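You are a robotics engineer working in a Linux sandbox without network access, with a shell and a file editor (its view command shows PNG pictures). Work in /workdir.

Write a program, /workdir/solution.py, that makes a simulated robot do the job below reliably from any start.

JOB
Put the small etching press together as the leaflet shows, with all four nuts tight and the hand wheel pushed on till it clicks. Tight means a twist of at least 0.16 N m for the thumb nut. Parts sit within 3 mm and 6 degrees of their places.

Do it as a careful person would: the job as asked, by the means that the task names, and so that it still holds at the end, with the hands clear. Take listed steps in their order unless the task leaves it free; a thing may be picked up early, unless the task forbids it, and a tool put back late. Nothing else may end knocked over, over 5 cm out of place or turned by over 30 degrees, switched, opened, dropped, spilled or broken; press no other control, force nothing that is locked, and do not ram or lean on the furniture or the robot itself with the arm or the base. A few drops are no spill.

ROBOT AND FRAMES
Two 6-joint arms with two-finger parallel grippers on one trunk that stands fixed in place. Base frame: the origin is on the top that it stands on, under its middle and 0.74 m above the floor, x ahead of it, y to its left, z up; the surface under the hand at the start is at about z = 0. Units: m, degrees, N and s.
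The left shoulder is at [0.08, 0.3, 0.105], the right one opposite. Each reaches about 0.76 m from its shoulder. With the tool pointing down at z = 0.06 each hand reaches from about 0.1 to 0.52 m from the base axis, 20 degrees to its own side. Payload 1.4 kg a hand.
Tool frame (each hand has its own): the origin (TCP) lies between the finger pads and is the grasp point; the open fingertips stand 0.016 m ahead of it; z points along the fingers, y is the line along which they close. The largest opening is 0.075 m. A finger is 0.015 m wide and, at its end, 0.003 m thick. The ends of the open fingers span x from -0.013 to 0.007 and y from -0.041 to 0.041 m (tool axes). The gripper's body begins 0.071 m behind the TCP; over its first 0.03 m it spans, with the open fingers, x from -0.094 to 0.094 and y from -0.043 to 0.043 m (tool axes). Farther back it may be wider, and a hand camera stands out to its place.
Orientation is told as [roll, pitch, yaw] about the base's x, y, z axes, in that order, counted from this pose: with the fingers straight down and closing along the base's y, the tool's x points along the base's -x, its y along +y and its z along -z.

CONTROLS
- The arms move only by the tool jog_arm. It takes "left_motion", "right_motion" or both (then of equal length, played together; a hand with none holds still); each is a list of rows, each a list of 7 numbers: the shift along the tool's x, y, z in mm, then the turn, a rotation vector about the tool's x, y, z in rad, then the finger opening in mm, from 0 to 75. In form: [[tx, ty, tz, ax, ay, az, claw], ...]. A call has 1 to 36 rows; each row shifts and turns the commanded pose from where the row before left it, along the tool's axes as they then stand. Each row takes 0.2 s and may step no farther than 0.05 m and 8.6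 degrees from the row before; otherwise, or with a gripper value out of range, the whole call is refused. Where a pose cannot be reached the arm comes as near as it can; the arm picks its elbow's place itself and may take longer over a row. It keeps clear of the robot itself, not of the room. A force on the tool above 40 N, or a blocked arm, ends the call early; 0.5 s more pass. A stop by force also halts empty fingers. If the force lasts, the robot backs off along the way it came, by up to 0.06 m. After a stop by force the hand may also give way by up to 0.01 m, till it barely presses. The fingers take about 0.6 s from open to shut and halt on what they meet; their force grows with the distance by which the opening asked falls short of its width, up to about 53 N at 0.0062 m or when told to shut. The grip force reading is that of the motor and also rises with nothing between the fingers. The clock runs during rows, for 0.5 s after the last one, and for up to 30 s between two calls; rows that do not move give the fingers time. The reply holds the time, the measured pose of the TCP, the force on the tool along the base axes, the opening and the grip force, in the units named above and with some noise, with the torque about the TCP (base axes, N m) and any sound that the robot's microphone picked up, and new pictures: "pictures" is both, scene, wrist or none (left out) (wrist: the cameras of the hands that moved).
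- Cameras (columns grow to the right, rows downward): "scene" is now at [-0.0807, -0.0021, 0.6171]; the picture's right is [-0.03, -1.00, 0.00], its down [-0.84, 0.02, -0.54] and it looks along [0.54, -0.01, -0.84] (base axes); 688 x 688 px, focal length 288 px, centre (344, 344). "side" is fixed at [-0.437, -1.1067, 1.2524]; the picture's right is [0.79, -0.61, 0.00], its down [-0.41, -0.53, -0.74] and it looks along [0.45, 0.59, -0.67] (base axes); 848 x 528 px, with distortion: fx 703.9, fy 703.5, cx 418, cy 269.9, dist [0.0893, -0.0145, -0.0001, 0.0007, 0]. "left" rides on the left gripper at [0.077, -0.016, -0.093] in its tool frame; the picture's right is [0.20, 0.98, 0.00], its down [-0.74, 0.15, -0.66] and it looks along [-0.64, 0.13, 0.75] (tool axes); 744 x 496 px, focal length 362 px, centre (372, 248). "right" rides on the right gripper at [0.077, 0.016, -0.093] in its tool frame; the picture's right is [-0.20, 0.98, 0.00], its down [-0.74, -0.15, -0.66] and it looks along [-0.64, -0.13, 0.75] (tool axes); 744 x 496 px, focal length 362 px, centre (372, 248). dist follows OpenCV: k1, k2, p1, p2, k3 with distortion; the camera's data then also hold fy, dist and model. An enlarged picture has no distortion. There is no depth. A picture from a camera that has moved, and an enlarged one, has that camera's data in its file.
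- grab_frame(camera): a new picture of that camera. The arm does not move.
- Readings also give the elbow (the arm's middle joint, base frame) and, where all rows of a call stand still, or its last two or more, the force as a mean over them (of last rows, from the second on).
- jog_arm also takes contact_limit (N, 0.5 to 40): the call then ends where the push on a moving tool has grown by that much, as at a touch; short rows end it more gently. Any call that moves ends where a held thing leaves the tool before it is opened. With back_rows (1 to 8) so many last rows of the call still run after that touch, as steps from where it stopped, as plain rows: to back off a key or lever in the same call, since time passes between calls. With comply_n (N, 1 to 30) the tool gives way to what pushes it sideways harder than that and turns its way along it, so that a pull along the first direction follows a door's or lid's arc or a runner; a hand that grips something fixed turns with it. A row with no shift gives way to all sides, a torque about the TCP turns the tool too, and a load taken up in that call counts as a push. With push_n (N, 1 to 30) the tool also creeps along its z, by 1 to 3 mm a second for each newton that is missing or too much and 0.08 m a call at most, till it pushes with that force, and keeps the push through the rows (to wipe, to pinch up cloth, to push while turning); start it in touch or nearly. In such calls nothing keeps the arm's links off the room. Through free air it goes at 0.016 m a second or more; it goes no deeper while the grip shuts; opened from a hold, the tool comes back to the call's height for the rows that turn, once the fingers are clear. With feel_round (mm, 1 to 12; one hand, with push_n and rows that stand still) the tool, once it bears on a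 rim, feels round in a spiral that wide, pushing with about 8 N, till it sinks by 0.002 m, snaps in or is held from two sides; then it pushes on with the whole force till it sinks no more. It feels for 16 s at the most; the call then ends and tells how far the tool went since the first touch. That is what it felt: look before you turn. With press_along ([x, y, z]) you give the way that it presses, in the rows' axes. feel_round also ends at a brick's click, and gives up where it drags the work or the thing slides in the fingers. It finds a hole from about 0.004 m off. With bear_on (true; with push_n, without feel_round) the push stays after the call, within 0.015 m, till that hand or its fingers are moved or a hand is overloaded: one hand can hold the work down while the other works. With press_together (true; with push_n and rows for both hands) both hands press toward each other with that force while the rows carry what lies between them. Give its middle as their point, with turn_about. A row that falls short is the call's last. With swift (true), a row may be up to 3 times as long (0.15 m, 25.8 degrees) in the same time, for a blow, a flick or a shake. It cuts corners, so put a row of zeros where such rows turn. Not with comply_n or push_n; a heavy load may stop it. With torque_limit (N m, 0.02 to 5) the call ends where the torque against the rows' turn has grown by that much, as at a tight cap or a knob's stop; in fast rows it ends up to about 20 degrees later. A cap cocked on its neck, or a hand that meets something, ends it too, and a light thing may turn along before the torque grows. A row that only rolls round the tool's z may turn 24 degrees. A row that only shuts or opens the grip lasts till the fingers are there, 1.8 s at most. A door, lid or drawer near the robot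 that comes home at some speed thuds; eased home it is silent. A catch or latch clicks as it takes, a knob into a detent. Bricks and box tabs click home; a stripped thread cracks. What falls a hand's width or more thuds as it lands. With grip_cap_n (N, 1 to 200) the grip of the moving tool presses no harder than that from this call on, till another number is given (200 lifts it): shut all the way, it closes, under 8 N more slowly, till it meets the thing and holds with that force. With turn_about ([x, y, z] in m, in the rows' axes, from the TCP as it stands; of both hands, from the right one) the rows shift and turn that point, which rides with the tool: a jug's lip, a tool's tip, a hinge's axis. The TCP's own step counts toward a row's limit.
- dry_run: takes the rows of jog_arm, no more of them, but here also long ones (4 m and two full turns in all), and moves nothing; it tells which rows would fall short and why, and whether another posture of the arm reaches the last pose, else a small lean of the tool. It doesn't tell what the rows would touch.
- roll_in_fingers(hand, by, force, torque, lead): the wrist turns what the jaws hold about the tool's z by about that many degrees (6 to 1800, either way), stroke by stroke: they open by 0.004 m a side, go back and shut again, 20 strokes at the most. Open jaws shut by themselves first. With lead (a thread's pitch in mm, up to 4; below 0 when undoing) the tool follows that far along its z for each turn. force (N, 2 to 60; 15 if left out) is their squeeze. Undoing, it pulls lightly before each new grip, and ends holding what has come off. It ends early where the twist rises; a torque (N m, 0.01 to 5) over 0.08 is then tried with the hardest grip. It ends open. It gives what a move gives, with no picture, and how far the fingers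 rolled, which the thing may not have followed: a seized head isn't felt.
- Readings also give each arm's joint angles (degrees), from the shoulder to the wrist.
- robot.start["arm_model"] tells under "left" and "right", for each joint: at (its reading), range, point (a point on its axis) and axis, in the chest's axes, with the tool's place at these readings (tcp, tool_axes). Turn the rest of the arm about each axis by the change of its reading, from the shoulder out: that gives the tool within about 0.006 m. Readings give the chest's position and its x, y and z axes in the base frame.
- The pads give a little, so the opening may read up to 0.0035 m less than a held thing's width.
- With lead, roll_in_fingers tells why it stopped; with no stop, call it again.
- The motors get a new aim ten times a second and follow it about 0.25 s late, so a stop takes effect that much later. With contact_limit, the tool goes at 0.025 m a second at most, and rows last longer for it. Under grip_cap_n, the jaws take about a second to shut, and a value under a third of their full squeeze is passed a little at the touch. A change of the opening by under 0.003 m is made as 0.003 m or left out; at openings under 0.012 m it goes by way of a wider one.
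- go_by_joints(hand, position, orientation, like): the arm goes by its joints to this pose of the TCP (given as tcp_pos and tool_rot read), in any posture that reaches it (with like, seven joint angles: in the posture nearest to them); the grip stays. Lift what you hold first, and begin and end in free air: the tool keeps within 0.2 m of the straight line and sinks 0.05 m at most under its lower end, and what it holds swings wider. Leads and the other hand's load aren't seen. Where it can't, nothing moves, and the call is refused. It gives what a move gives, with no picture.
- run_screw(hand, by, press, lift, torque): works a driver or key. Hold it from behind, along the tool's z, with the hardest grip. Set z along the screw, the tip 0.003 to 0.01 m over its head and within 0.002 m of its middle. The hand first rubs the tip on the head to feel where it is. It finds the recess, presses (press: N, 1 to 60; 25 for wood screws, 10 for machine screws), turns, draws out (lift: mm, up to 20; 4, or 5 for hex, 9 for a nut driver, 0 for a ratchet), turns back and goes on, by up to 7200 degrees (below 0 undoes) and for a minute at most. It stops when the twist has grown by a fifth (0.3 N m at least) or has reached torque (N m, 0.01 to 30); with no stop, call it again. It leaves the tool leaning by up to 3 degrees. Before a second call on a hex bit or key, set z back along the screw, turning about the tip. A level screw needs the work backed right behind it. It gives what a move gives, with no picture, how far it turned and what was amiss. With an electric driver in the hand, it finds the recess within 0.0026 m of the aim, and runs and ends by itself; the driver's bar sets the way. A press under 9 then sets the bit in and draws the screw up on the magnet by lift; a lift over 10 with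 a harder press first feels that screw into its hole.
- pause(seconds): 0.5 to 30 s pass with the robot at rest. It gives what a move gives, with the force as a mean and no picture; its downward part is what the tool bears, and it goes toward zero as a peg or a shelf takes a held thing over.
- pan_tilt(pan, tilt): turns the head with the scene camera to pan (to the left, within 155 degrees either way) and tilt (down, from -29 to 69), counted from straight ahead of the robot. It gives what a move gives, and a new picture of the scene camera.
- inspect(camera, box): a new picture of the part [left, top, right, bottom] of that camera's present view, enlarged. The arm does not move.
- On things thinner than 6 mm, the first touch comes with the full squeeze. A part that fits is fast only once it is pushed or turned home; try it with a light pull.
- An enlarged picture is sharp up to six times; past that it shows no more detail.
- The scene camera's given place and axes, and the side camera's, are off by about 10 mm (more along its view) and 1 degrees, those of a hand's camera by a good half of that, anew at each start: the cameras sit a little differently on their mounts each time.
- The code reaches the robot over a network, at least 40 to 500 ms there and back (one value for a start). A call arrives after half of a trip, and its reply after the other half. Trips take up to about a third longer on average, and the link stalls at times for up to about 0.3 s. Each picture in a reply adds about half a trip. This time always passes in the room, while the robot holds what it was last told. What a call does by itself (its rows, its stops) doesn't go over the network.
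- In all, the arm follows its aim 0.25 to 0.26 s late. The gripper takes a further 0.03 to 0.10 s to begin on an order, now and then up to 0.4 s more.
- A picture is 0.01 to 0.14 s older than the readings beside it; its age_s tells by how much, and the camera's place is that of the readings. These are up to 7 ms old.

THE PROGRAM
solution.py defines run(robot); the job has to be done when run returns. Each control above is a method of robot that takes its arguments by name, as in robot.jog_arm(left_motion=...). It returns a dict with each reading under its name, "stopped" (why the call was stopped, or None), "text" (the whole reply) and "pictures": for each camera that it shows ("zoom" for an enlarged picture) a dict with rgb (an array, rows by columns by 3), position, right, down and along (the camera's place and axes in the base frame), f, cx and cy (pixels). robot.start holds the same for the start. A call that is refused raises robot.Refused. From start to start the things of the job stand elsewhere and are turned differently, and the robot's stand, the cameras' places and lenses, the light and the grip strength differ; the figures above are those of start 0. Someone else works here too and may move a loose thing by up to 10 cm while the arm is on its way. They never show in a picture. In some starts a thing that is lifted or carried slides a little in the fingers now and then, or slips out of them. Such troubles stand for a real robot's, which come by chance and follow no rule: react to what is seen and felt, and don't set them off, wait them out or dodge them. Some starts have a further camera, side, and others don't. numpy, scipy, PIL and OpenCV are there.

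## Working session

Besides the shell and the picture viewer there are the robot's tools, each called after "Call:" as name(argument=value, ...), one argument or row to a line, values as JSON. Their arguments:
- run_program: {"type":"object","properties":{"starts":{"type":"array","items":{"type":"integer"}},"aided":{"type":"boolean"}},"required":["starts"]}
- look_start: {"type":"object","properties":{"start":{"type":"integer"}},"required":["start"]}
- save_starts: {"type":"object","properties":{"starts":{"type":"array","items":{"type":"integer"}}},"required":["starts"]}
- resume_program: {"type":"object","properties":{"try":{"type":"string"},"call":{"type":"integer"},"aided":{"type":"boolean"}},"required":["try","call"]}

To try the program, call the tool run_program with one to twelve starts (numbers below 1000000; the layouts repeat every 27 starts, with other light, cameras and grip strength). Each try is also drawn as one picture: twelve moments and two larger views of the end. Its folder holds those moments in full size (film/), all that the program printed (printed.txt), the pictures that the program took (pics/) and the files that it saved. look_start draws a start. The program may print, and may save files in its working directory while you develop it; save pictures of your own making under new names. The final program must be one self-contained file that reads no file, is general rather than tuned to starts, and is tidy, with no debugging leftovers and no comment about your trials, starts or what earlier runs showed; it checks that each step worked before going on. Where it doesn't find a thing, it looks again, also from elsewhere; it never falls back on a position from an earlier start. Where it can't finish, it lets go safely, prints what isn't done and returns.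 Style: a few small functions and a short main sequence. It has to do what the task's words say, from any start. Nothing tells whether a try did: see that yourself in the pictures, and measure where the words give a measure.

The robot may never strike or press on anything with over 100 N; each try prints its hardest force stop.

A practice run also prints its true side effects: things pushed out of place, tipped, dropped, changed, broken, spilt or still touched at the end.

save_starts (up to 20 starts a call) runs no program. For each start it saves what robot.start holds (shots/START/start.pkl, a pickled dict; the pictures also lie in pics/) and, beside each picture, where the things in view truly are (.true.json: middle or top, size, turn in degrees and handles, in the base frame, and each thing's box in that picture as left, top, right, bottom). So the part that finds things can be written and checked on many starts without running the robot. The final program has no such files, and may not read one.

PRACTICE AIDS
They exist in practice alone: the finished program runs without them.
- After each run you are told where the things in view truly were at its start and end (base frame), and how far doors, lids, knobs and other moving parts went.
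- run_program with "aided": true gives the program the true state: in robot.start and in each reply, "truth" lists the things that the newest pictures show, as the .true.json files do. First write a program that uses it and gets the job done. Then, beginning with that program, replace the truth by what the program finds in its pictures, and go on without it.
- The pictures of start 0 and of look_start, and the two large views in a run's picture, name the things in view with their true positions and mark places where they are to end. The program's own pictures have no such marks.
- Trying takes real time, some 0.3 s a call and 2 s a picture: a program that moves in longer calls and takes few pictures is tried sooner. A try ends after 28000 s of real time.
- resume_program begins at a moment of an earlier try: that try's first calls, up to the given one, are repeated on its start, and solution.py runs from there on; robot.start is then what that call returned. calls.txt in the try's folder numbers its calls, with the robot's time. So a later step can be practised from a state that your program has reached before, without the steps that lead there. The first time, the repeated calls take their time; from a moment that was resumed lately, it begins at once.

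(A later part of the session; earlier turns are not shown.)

```bash
cd /workdir; for s in 2 6 7 8 9; do echo "== $s"; awk '/PUT/{p=1} p' runs/028_start$s/notes.txt | grep -E "LOW hand|HELD|GRASP|SEAT|TROUB|snap" | cut -c1-100; done; echo; awk '$1>1035 && $1<1075' runs/028_start9/notes.txt | grep -E "STEER|LOW" | cut -c1-100
```

```text
== 2
983 GRASP hand wheel [-0.8 0.6 0.6 | -0.6 -0.1 0.1]
986 HELD [-1.2 0.4 -0.3 | -0.7 -0.2 -0.3]
1000 LOW hand wheel [-1.5 -0.7 0.9 | 1.0 0.2 0.8]
1017 PUSH 27 [1.7, 18.4, -3.5] [-0.6, -24.1, -2.2] snap
1030 SEAT hand wheel [-0.6 0.4 -1.0 | -0.3 0.1 0.1] 0.87 [([0.218, 0.035, 0.062], -1.0, 90)] [([0.21
== 6
980 GRASP hand wheel [-1.7 0.8 -0.1 | 0.3 0.5 0.2]
983 HELD [-1.5 -0.0 -2.1 | 0.1 -0.8 0.3]
1003 LOW hand wheel [-2.6 -0.1 0.7 | 0.8 0.7 0.4]
1025 PUSH 30 [1.3, 24.5, -2.1] [-3.5, -22.9, -2.3] snap
1038 SEAT hand wheel [-0.4 -0.4 -1.2 | 0.1 0.1 0.1] 0.86 [([0.197, 0.017, 0.062], -1.0, 90)] [([0.19
== 7
1234 GRASP hand wheel [-2.3 1.6 2.0 | 0.4 0.4 -0.1]
1237 HELD [-2.5 -0.2 0.2 | 0.5 0.2 0.1]
1256 LOW hand wheel [-2.5 -0.3 0.8 | 0.8 0.6 0.5]
1276 PUSH 36 [3.6, 25.2, -3.8] [-3.1, -31.7, -0.8] snap
1289 SEAT hand wheel [-0.3 0.1 -1.2 | 0.0 0.1 0.1] 0.85 [([0.207, 0.035, 0.062], -6.0, 90)] [([0.201
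== 8
1056 GRASP hand wheel [-1.6 0.0 -1.0 | 0.3 -0.1 -0.2]
1059 HELD [-0.2 -0.1 -1.5 | 0.4 1.8 0.0]
1074 LOW hand wheel [-4.1 0.2 16.9 | 2.2 0.7 3.1]
1103 LOW hand wheel [-3.5 0.3 16.7 | 2.3 1.1 2.2]
1120 LOW hand wheel [-2.1 0.8 1.2 | 0.6 0.4 0.5]
1137 PUSH 21 [-3.9, 18.3, -1.9] [-2.3, -19.1, -0.8] snap
1150 SEAT hand wheel [-0.3 0.1 -1.2 | 0.1 -0.0 0.1] 0.85 [([0.188, 0.042, 0.062], 1.0, 90)] [([0.19,
== 9
1021 GRASP hand wheel [-1.4 0.4 0.1 | 0.7 0.4 0.0]
1024 HELD [-0.7 -0.2 -0.8 | 0.5 0.3 0.3]
1039 LOW hand wheel [-3.2 -0.4 16.9 | 2.2 0.9 2.4]
1049 LOW hand wheel [-7.9 -0.5 17.9 | 1.4 1.6 1.5]
1069 LOW hand wheel [-8.8 -1.0 17.8 | 1.4 1.7 1.6]
1079 LOW hand wheel [-9.8 -0.7 17.9 | 1.4 2.0 1.7]
1090 LOW hand wheel [-2.6 -0.1 16.5 | 1.9 0.5 1.7]
1097 LOW hand wheel [-8.6 -1.7 17.9 | 2.0 2.0 1.9]
1106 LOW hand wheel [-3.7 -0.9 17.4 | 1.8 1.7 1.4]
1117 LOW hand wheel [-8.8 -2.2 17.8 | 1.4 2.0 1.7]
1133 LOW hand wheel [-8.2 -1.3 17.9 | 1.0 1.4 1.2]
1144 LOW hand wheel [-8.6 -1.9 17.8 | 1.6 2.0 1.6]
1144 TROUBLE the hand wheel does not go in
1175 LOW hand wheel [-2.0 -0.1 0.8 | 0.5 -0.1 0.5]
1190 PUSH 21 [2.6, 19.5, 4.4] [-1.8, -16.8, -0.9] snap
1203 SEAT hand wheel [-0.3 -0.1 -1.1 | -0.0 -0.0 0.0] 0.85 [([0.173, 0.034, 0.062], -1.0, 90)] [([0.

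1036 STEER [-0.1 0.6 -1.3 | -0.3 -0.6 -0.2]
1037 LOWER [-3.1 -0.1 16.9 | 1.1 0.5 1.2]
1038 LOWER [-3.5 -0.5 16.3 | 2.3 1.0 2.4]
1039 LOW hand wheel [-3.2 -0.4 16.9 | 2.2 0.9 2.4]
1041 STEER [2.5 -2.7 4.8 | -0.3 -0.6 -0.0]
1043 STEER [-2.0 0.1 1.0 | 0.4 0.2 0.2]
1045 STEER [-1.6 -1.3 0.0 | 0.0 0.3 0.5]
1047 STEER [-0.4 0.0 -1.7 | -0.0 -0.2 -0.1]
1048 LOWER [-7.5 -0.2 18.0 | 1.6 1.3 1.5]
1049 LOW hand wheel [-7.9 -0.5 17.9 | 1.4 1.6 1.5]
1051 STEER [2.5 -2.1 4.0 | -0.3 -0.0 -0.3]
1053 STEER [-1.9 0.3 0.8 | 0.1 -0.1 0.4]
1055 STEER [-3.3 -0.1 0.6 | 0.2 0.1 0.5]
1057 STEER [-0.8 -1.0 -0.0 | -0.2 0.2 0.0]
1059 STEER [-1.7 -1.4 -0.3 | -0.1 0.2 0.4]
1061 STEER [-1.4 -0.8 -0.6 | 0.0 -0.0 0.5]
1063 STEER [-0.1 1.5 -1.8 | 0.3 -0.5 -0.2]
1065 STEER [-0.2 -0.9 -2.1 | -0.2 -0.5 0.4]
1067 STEER [-0.2 -0.6 -2.1 | -0.1 -0.9 0.4]
1068 LOWER [-8.8 -0.3 17.6 | 1.6 1.1 1.6]
1069 LOW hand wheel [-8.8 -1.0 17.8 | 1.4 1.7 1.6]
1071 STEER [7.2 -1.5 2.9 | -0.4 -1.1 -0.9]
1073 STEER [-2.2 0.4 1.0 | 0.0 0.1 0.4]
```

```bash
cd /workdir; awk '$1>465 && $1<1120' runs/028_start7/notes.txt | grep -E "LOW thumb|HELD|GRASP|NUT|TROUB" | cut -c1-60 | awk '/NUT/{printf "%s ",$5; next}{print}'; echo; for s in 2 5 6 7 8 9; do echo -n "$s: "; grep -E "LOW (lower|bed|felt|top|bear|thumb)" runs/028_start$s/notes.txt | awk '{printf "%s ",substr($3,1,3)}' | tr ' ' '\n' | uniq -c | tr -s ' \n' ' '; echo; done
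```

```text
477 GRASP thumb nut [-0.3 -0.8 0.7 | 0.0 -0.1 -0.2]
480 HELD [-0.5 -0.2 0.9 | 0.1 0.4 -0.2]
492 LOW thumb nut [0.2 0.1 5.2 | -0.0 0.1 -0.3]
5.1 4.0 3.5 3.7 2.8 2.7 1.4 1.7 1.5 -0.1 -0.3 -0.7 -0.7 712 GRASP thumb nut [4.6 0.1 1.0 | 0.5 -0.3 0.1]
715 HELD [4.8 -0.4 0.6 | 0.6 0.8 -0.0]
732 LOW thumb nut [0.5 0.1 5.9 | -0.2 0.1 0.0]
5.1 4.2 3.8 3.2 2.6 2.2 2.8 1.3 0.8 0.2 -0.0 -0.7 0.0 897 GRASP thumb nut [-1.0 -2.1 2.6 | 0.2 0.6 0.0]
900 HELD [-2.2 -0.4 1.7 | 0.3 -0.7 0.0]
911 LOW thumb nut [0.5 -0.4 6.3 | -0.2 1.1 0.4]
5.8 4.1 4.1 3.3 3.4 2.6 1.9 2.2 0.6 0.6 0.4 -0.3 -0.9 -0.9 
2:  1 low 1 bed 2 fel 1 top 2 bea 4 thu 
5:  1 low 2 bed 1 fel 1 top 5 bea 4 thu 
6:  1 low 1 bed 1 fel 1 top 2 bea 4 thu 
7:  1 low 2 bed 1 fel 1 top 2 bea 5 thu 
8:  1 low 1 bed 1 fel 1 top 2 bea 4 thu 
9:  1 low 1 bed 1 fel 1 top 3 bea 4 thu 
```

```bash
cd /workdir; ls dev; wc -l dev/p_*.py; ls runs | tail -20
```

```text
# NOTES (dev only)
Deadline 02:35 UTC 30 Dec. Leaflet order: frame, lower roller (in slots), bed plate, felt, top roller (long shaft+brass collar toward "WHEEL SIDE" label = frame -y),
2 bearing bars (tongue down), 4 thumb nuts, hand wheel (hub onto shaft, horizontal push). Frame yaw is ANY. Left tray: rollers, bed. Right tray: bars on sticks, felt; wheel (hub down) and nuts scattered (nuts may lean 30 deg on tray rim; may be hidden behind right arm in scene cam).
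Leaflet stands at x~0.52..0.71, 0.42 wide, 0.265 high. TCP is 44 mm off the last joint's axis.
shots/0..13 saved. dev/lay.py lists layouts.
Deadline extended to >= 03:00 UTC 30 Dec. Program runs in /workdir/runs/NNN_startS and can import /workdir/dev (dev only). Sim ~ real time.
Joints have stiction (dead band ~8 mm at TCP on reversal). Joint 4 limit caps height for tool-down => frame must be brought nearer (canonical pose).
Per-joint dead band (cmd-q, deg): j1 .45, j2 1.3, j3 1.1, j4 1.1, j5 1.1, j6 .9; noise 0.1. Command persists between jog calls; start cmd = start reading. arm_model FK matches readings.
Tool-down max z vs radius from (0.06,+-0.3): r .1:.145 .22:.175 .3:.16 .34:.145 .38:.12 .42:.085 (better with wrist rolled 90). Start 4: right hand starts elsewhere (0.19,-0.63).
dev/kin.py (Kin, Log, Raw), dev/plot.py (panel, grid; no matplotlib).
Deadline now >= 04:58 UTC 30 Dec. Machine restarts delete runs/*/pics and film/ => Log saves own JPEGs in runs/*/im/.
Wrist cam: fingers enter from picture bottom, tips near (283,225)/(510,187) right cam at 75 mm; camera is a ~25mm cube on a stalk. Pole base near (0.04,0).
__pycache__
a1.py
bfit.py
build.py
c1.py
d1.py
d2.py
f1.pkl
f1.py
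f2.pkl
f2.py
f3.py
f4.py
fm.py
k1.py
k2.py
k3.py
kin.py
lay.py
lay2.py
lg.py
mot.py
nuty.py
old26
p_1geo.py
p_2vis.py
p_3arm.py
p_4find.py
p_5job.py
p_6part.py
p_7nut.py
p_8wheel.py
p_9main.py
pfit.py
plot.py
press.py
rig.py
s1.py
s2.py
show.py
sol_full26.py
sv.py
sv1.py
sv2.py
sv3.py
sv4.py
sv5.py
sv6.py
sv7.py
t1.py
tt.py
v1.py
vis.py
w1.py
w2.py
w3.py
w4.py
  211 dev/p_1geo.py
  123 dev/p_2vis.py
  269 dev/p_3arm.py
  128 dev/p_4find.py
  185 dev/p_5job.py
  177 dev/p_6part.py
   58 dev/p_7nut.py
   52 dev/p_8wheel.py
  108 dev/p_9main.py
 1311 total
026_start6
027_start28
027_start29
027_start30
027_start32
027_start33
027_start34
027_start35
027_start36
027_start37
027_start38
027_start39
027_start40
028_start2
028_start5
028_start6
028_start7
028_start8
028_start9
029_start5
```

```bash
cd /workdir/dev; cat p_1geo.py p_2vis.py
```

```text
"""Assemble the small etching press.

Every part has a solid model that is matched to the edges in the pictures. The hand cameras measure
the held part against the frame, and the arms are steered joint by joint through their friction.
"""
import contextlib
import copy
import functools
import itertools
from typing import NamedTuple

import cv2
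import numpy as np
from numpy.linalg import inv, norm
from scipy.optimize import least_squares
from scipy.spatial import ConvexHull
from scipy.spatial.transform import Rotation

MM = 1e-3
DEG = np.pi / 180


class Trouble(Exception):
    """A step did not work out."""


# ---------------------------------------------------------------- poses (4 x 4, metres)

def rot(vector):
    return Rotation.from_rotvec(vector).as_matrix()


def pose(turn=np.eye(3), place=(0, 0, 0)):
    out = np.eye(4)
    out[:3, :3], out[:3, 3] = turn, place
    return out


def shift(x=0, y=0, z=0):
    return pose(place=(x, y, z))


def along(at, distance):
    """A shift along a pose's z."""
    return shift(*at[:3, 2] * distance)


def spin(axis, degrees):
    return pose(Rotation.from_euler(axis, degrees, degrees=True).as_matrix())


def twist(step):
    return pose(rot(step[3:]), step[:3])


def untwist(a):
    return np.r_[a[:3, 3], Rotation.from_matrix(a[:3, :3]).as_rotvec()]


def apply(a, points):
    return np.asarray(points) @ a[:3, :3].T + a[:3, 3]


def between(a, b, share):
    return a @ twist(share * untwist(inv(a) @ b))


def gap(a, b):
    """The shift and the turn that lead from a to b, along the outer axes."""
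    return np.r_[b[:3, 3] - a[:3, 3], Rotation.from_matrix(b[:3, :3] @ a[:3, :3].T).as_rotvec()]


def yaw_of(a):
    return np.arctan2(a[1, 0], a[0, 0]) / DEG


def wrap(degrees):
    return (degrees + 180) % 360 - 180


def flat(x, y, z, yaw=0):
    return shift(x, y, z) @ spin('z', yaw)


def upright(a, z=0):
    return flat(*a[:2, 3], z, yaw_of(a))


def pinch(x, y, z, heading, lean=0):
    """A tool pose with the fingertips at this point; lean tips the fingers away from the camera."""
    return flat(x, y, z, heading) @ spin('y', 180 - lean) @ shift(z=-15.5 * MM)


# ---------------------------------------------------------------- solid models (given in mm)

def box(xs, ys, zs):
    return [(x, y, z) for x in xs for y in ys for z in zs]


def drum(rings, at=(0, 0, 0), axis=2, sides=32):
    t = np.arange(sides) * 2 * np.pi / sides
    points = [np.c_[r * np.cos(t), r * np.sin(t), np.full(sides, h)] for r, h in rings]
    return np.roll(np.vstack(points), axis - 2, 1) + at


def hull_edges(corners, step):
    """Points along the edges of a convex piece: place, direction and both faces' normals."""
    hull, rows = ConvexHull(corners), []
    for i, (face, others) in enumerate(zip(hull.simplices, hull.neighbors)):
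        for j, other in enumerate(others):
            n1, n2 = hull.equations[[i, other], :3]
            if other > i and n1 @ n2 < 0.9999:
                a, b = corners[np.delete(face, j)]
                count = max(1, round(norm(b - a) / step))
                rows += [np.r_[a + (b - a) * (k + .5) / count, (b - a) / norm(b - a), n1, n2] for k in range(count)]
    return np.array(rows)


def ring_edges(radius, x, y, z):
    t = np.arange(20) * np.pi / 10
    out, up = np.c_[np.cos(t), np.sin(t), 0 * t], np.tile([0., 0, 1], (len(t), 1))
    return np.c_[(out * radius + (x, y, z)) * MM, np.cross(up, out), up, up]


class Shape:
    """Convex pieces with their edges; plain pieces only hide things, rings are circles on top faces."""

    def __init__(self, pieces, plain=(), rings=(), step=2.0):
        corners = [np.array(piece, float) * MM for piece in (*pieces, *plain)]
        self.corners = np.vstack(corners)
        self.planes = [np.unique(ConvexHull(c).equations.round(7), axis=0) for c in corners]
        edges = [self.exposed(hull_edges(c, step * MM), k) for k, c in enumerate(corners[:len(pieces)])]
        self.edges = np.vstack(edges + [ring_edges(*ring) for ring in rings])

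    def exposed(self, edges, own):
        for a, b in ((6, 9), (9, 6)):
            for k, planes in enumerate(self.planes):
                beside = edges[:, :3] + .2 * MM * (edges[:, a:a + 3] - .5 * edges[:, b:b + 3])
                edges = edges[((beside @ planes[:, :3].T + planes[:, 3]).max(1) > 0) | (k == own)]
        return edges

    def plus(self, other, at):
        """This shape with another on it that hides some of its edges."""
        both = copy.copy(self)
        both.planes = self.planes + [planes @ inv(at) for planes in other.planes]
        return both

    def hides(self, eye, points):
        rays = points - eye
        end, hidden = 1 - .4 * MM / norm(rays, axis=1), np.zeros(len(points), bool)
        for planes in self.planes:
            slope = rays @ planes[:, :3].T + 1e-13
            t = -(planes[:, :3] @ eye + planes[:, 3] + .03 * MM) / slope
            hidden |= np.where(slope < 0, t, 0).max(1, initial=0) < np.minimum(np.where(slope > 0, t, 9).min(1), end)
        return hidden

    def seen_from(self, eye):
        """The visible edge points, and how much each counts: outlines more than creases."""
        e = self.edges
        rays = (eye - e[:, :3]) / norm(eye - e[:, :3], axis=1)[:, None]
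        a, b, bend = (e[:, 6:9] * rays).sum(1), (e[:, 9:] * rays).sum(1), (e[:, 6:9] * e[:, 9:]).sum(1)
        facing = np.minimum(a, b) > .15
        weight = np.where((a * b < 0) | facing & (bend > .9999), 1, .4 * (facing & (bend < .8)))
        keep = weight > 0
        keep[keep] = ~self.hides(eye, e[keep, :3])
        return e[keep], weight[keep]


def frame_shape():
    pieces = [box((-99.6, 99.6), (-54.4, 54.4), (1.4, 6.7))]
    for a in (1, -1):
        pieces += [box((a * 75.2, a * 84.9), (-33.5, 33.5), (6.7, 38.2)), box((-5.6, 5.6), (a * 35.1, a * 46.9), (6.7, 19.6))]
        for b in (1, -1):
            post = ((5.6, 6.7), (43.6, 6.7), (35.7, 77.6), (8.2, 77.6), (5.6, 74.9))
            pieces += [[(a * x, b * y, z) for y in (35.1, 46.9) for x, z in post],
                       drum([(3.2, 77.6), (3.2, 98), (1.8, 100)], (a * 26, b * 41, 0), sides=16),
                       box((a * 75.2, a * 84.9), (b * 30.8, b * 33.5), (38.2, 42.9))]
    return Shape(pieces, step=2.5)


def roller_shape(front, collar=()):
    return Shape([drum([(12.5, -33.7), (14, -32.2), (14, 32.2), (12.5, 33.7)], axis=1),
                  drum([(5, -33.7), (5, -49.8), (4, -50.8)], axis=1, sides=16),
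                  drum([(5, 33.7), (5, front - 1), (4, front)], axis=1, sides=16), *collar])


@functools.cache
def finger_shape(opening):
    tip, knee = box((-6.5, 5.5), (0, 2.76), (15.5,)), box((-27.4, 7.2), (0, 6.4), (-12.8,))
    root, block = box((-55.8, 7.2), (2.05, 19.3), (-44.1,)), box((-60, 7.3), (1.9, 22), (-44.1, -66))

    def both(*pieces):
        return [[(x, side * (y + opening / 2), z) for x, y, z in piece] for piece in pieces for side in (1, -1)]
    return Shape(both(tip + knee, knee + root), both(block) + [box((-94, -15), (-62, 62), (-62, -100))], step=1.5)


SHAPES = {
    'frame': frame_shape(),
    'tray': Shape([box((-126, 126), (-125, 125), (0, 14))], step=5),
    'lower roller': roller_shape(51),
    'top roller': roller_shape(71, [drum([(7.5, 50.7), (7.5, 53.5)], axis=1, sides=16)]),
    'bed plate': Shape([box((-100, 100), (-28, 28), (0, 6))]),
    'felt': Shape([box((-55, 55), (-26, 26), (0, 4))]),
    'bearing bar': Shape([box((-37, 37), (-8, 8), (0, 9.8)), box((-4.9, 4.9), (-5.7, 5.7), (-9, 0))],
                         rings=[(3.7, x, 0, 9.8) for x in (26, -26)]),
    'thumb nut': Shape([drum([(11.3, 4.1), (11.3, 14)])], [drum([(7, 0), (7, 4.1)])], [(3.2, 0, 0, 14)]),
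    'hand wheel': Shape([drum([(26, 17), (28, 19), (28, 26.2), (26, 28.2)]), drum([(10, 0), (10, 17)])],
                        rings=[(7.8, 0, 0, 29), (22, 0, 0, 28.2)]),
}


# ---------------------------------------------------------------- matching models to pictures

class View:
    """A picture, where its camera is taken to be, and the shapes that stand in the way."""

    def __init__(self, picture, place=None, blockers=()):
        self.rgb, self.f = picture['rgb'], picture['f']
        self.centre = np.array([picture['cx'], picture['cy']]) - .5
        self.size = np.array(self.rgb.shape[1::-1])
        self.pose = camera_pose(picture) if place is None else place
        self.blockers = list(blockers)
        self.smooth = cv2.GaussianBlur(self.rgb.astype(np.float32), (0, 0), .8)

    def move(self, place):
        self.blockers = [(shape, place @ inv(self.pose) @ at) for shape, at in self.blockers]
        self.pose = place

    def pixels(self, points):
        local = (points - self.pose[:3, 3]) @ self.pose[:3, :3]
        return local[..., :2] / np.maximum(local[..., 2:], MM) * self.f + self.centre

    def outline(self, shape, at):
        """The visible edge points of a shape, their pixels, their normals in the picture, their weights."""
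        eye = self.pose[:3, 3]
        edges, weight = shape.seen_from(apply(inv(at), eye))
        points = apply(at, edges[:, :3])
        pixels = self.pixels(points)
        keep = ((pixels > 4) & (pixels < self.size - 5)).all(1)
        for other, place in self.blockers:
            keep[keep] = ~other.hides(apply(inv(place), eye), apply(inv(place), points[keep]))
        along = self.pixels(points + .1 * MM * edges[:, 3:6] @ at[:3, :3].T) - pixels
        normals = along[:, ::-1] * (1, -1) / (norm(along, axis=1)[:, None] + 1e-12)
        return edges[keep, :3], pixels[keep], normals[keep], weight[keep]

    def nearest(self):
        """For each of twelve directions and each pixel, the nearest edge of that direction."""
        gx, gy = (cv2.Sobel(np.sqrt(self.smooth), -1, k, 1 - k) * 12.5 for k in (1, 0))
        edge = cv2.Canny(gx.astype(np.int16), gy.astype(np.int16), 12, 24, L2gradient=True) > 0
        angle, maps = .5 * np.arctan2(2 * (gx * gy).sum(2), (gx * gx - gy * gy).sum(2)), []
        for way in np.arange(12) * np.pi / 12:
            on = edge & (np.abs(np.sin(angle - np.float32(way))) < .3)
            on[0, 0] = True
            label = cv2.distanceTransformWithLabels(np.uint8(~on), cv2.DIST_L2, 5, labelType=cv2.DIST_LABEL_PIXEL)[1]
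            maps.append(np.argwhere(on)[:, ::-1].astype(np.int16)[label - 1])
        return np.array(maps)

    def probe(self, pixels, normals, reach):
        """How far along each normal the best edge lies, and how strong it is."""
        steps = np.arange(-reach - 1, reach + 1.1, .5)
        line = pixels[:, None] + steps[:, None] * normals[:, None]
        profile = sum(cv2.remap(self.smooth, np.float32(line + side * normals[:, None, ::-1] * (1, -1)), None,
                                cv2.INTER_LINEAR, borderMode=cv2.BORDER_REPLICATE) for side in (-1.5, 0, 1.5)) / 3
        slope = norm((profile[:, 2:] - profile[:, :-2]) / np.sqrt(4 * profile.mean(1, keepdims=True) + 20), axis=2)
        a, b, c, steps = slope[:, :-2], slope[:, 1:-1], slope[:, 2:], steps[2:-2]
        merit = np.sqrt(b) * ((b >= a) & (b > c)) * np.exp(-(steps / reach) ** 2)
        best = np.arange(len(pixels)), merit.argmax(1)
        a, b, c = a[best], b[best], c[best]
        return steps[best[1]] + .25 * (a - c) / np.minimum(a - 2 * b + c, -1e-6), b * (merit[best] > 0)

    def slopes(self, at, points, normals, freedom):
        start = self.pixels(apply(at, points))
        moved = [self.pixels(apply(at @ twist(way * 1e-3), points)) for way in freedom]
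        return ((np.array(moved) - start) * normals).sum(2).T * 1e3


def camera_pose(picture):
    axes = np.c_[picture['right'], picture['down'], picture['along']]
    return pose(Rotation.from_matrix(axes).as_matrix(), picture['position'])


def freedom(at, about, shifts, turns):
    """Twists of a thing at a pose that shift it (mm) along and turn it (degrees) about another pose's axes."""
    change, sizes = inv(at) @ about, np.r_[np.ones(3) * shifts * MM, np.ones(3) * turns * DEG]
    return np.array([untwist(change @ twist(way * 1e-3) @ inv(change)) * 1e3 for way in np.diag(sizes) if way.any()])


def search(view, shape, at, ways, tries):
    """Slide many guesses onto the nearest edges; gives the best as amounts of the ways."""
    points, _, normals, weight = view.outline(shape, at)
    points, normals, weight = (a[::len(points) // 200 + 1] for a in (points, normals, weight))
    slopes, weight = view.slopes(at, points, normals, ways), weight * 12 / weight.sum()
    squares = (slopes[:, :, None] * slopes[:, None]).reshape(len(points), -1)
    direction = np.round(np.arctan2(normals[:, 1], normals[:, 0]) * 12 / np.pi).astype(int) % 12
    guesses = np.random.default_rng(0).normal(size=(tries, len(ways))) * np.linspace(0, 1.8, tries)[:, None]
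    for scale in (12, 9, 7, 5, 4, 4, 3, 3, 2, 2, 1.5):
        steps = guesses @ ways
        pixels = view.pixels(apply(at, points @ rot(steps[:, 3:]).transpose(0, 2, 1) + steps[:, None, :3]))
        cell = np.clip(pixels.round(), 0, view.size - 1).astype(int)
        miss = view.nearest[direction, cell[..., 1], cell[..., 0]] - pixels
        close = 1 / (1 + (miss ** 2).sum(2) / scale ** 2)
        order = np.argsort(.02 * (guesses ** 2).sum(1) - close @ weight)
        trust = close ** 2 * weight * 4 / scale ** 2
        stiffness = (trust @ squares).reshape(len(guesses), len(ways), -1) + .3 * np.eye(len(ways))
        pull = (trust * (miss * normals).sum(2)) @ slopes - .1 * guesses
        guesses = (guesses + np.linalg.solve(stiffness, pull[..., None])[..., 0])[order[:max(20, len(order) * 3 // 4)]]
    return guesses[0]


def match(view, shape, at, ways, tries=400):
    """The pose near a guess at which a shape fits the picture, and the share of its edges that are there."""
    if len(view.outline(shape, at)[0]) < 15:
        return at, 0.
    amounts = search(view, shape, at, ways, tries)
    at = at @ twist(amounts @ ways)
    for reach in (5, 4, 3, 2, 2):
        points, pixels, normals, weight = view.outline(shape, at)
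        if len(points) < 15:
            return at, 0.
        offset, strength = view.probe(pixels, normals, reach)
        slopes, more = view.slopes(at, points, normals, ways), np.zeros(len(ways))
        for _ in range(4):
            rest = offset - slopes @ more
            trust = np.clip((strength - .15) / .6, 0, 1) / (1 + (rest / (.35 * reach)) ** 2) ** 2 / (.6 * reach) ** 2
            more = np.linalg.solve(slopes.T @ (slopes * trust[:, None]) + np.eye(len(ways)), slopes.T @ (trust * offset) - amounts)
        amounts, at = amounts + more, at @ twist(more @ ways)
    return at, np.average((np.abs(rest) < 1.2) & (strength > .25), weights=weight)


def best(fits):
    return max(fits, key=lambda fit: fit[1])
```

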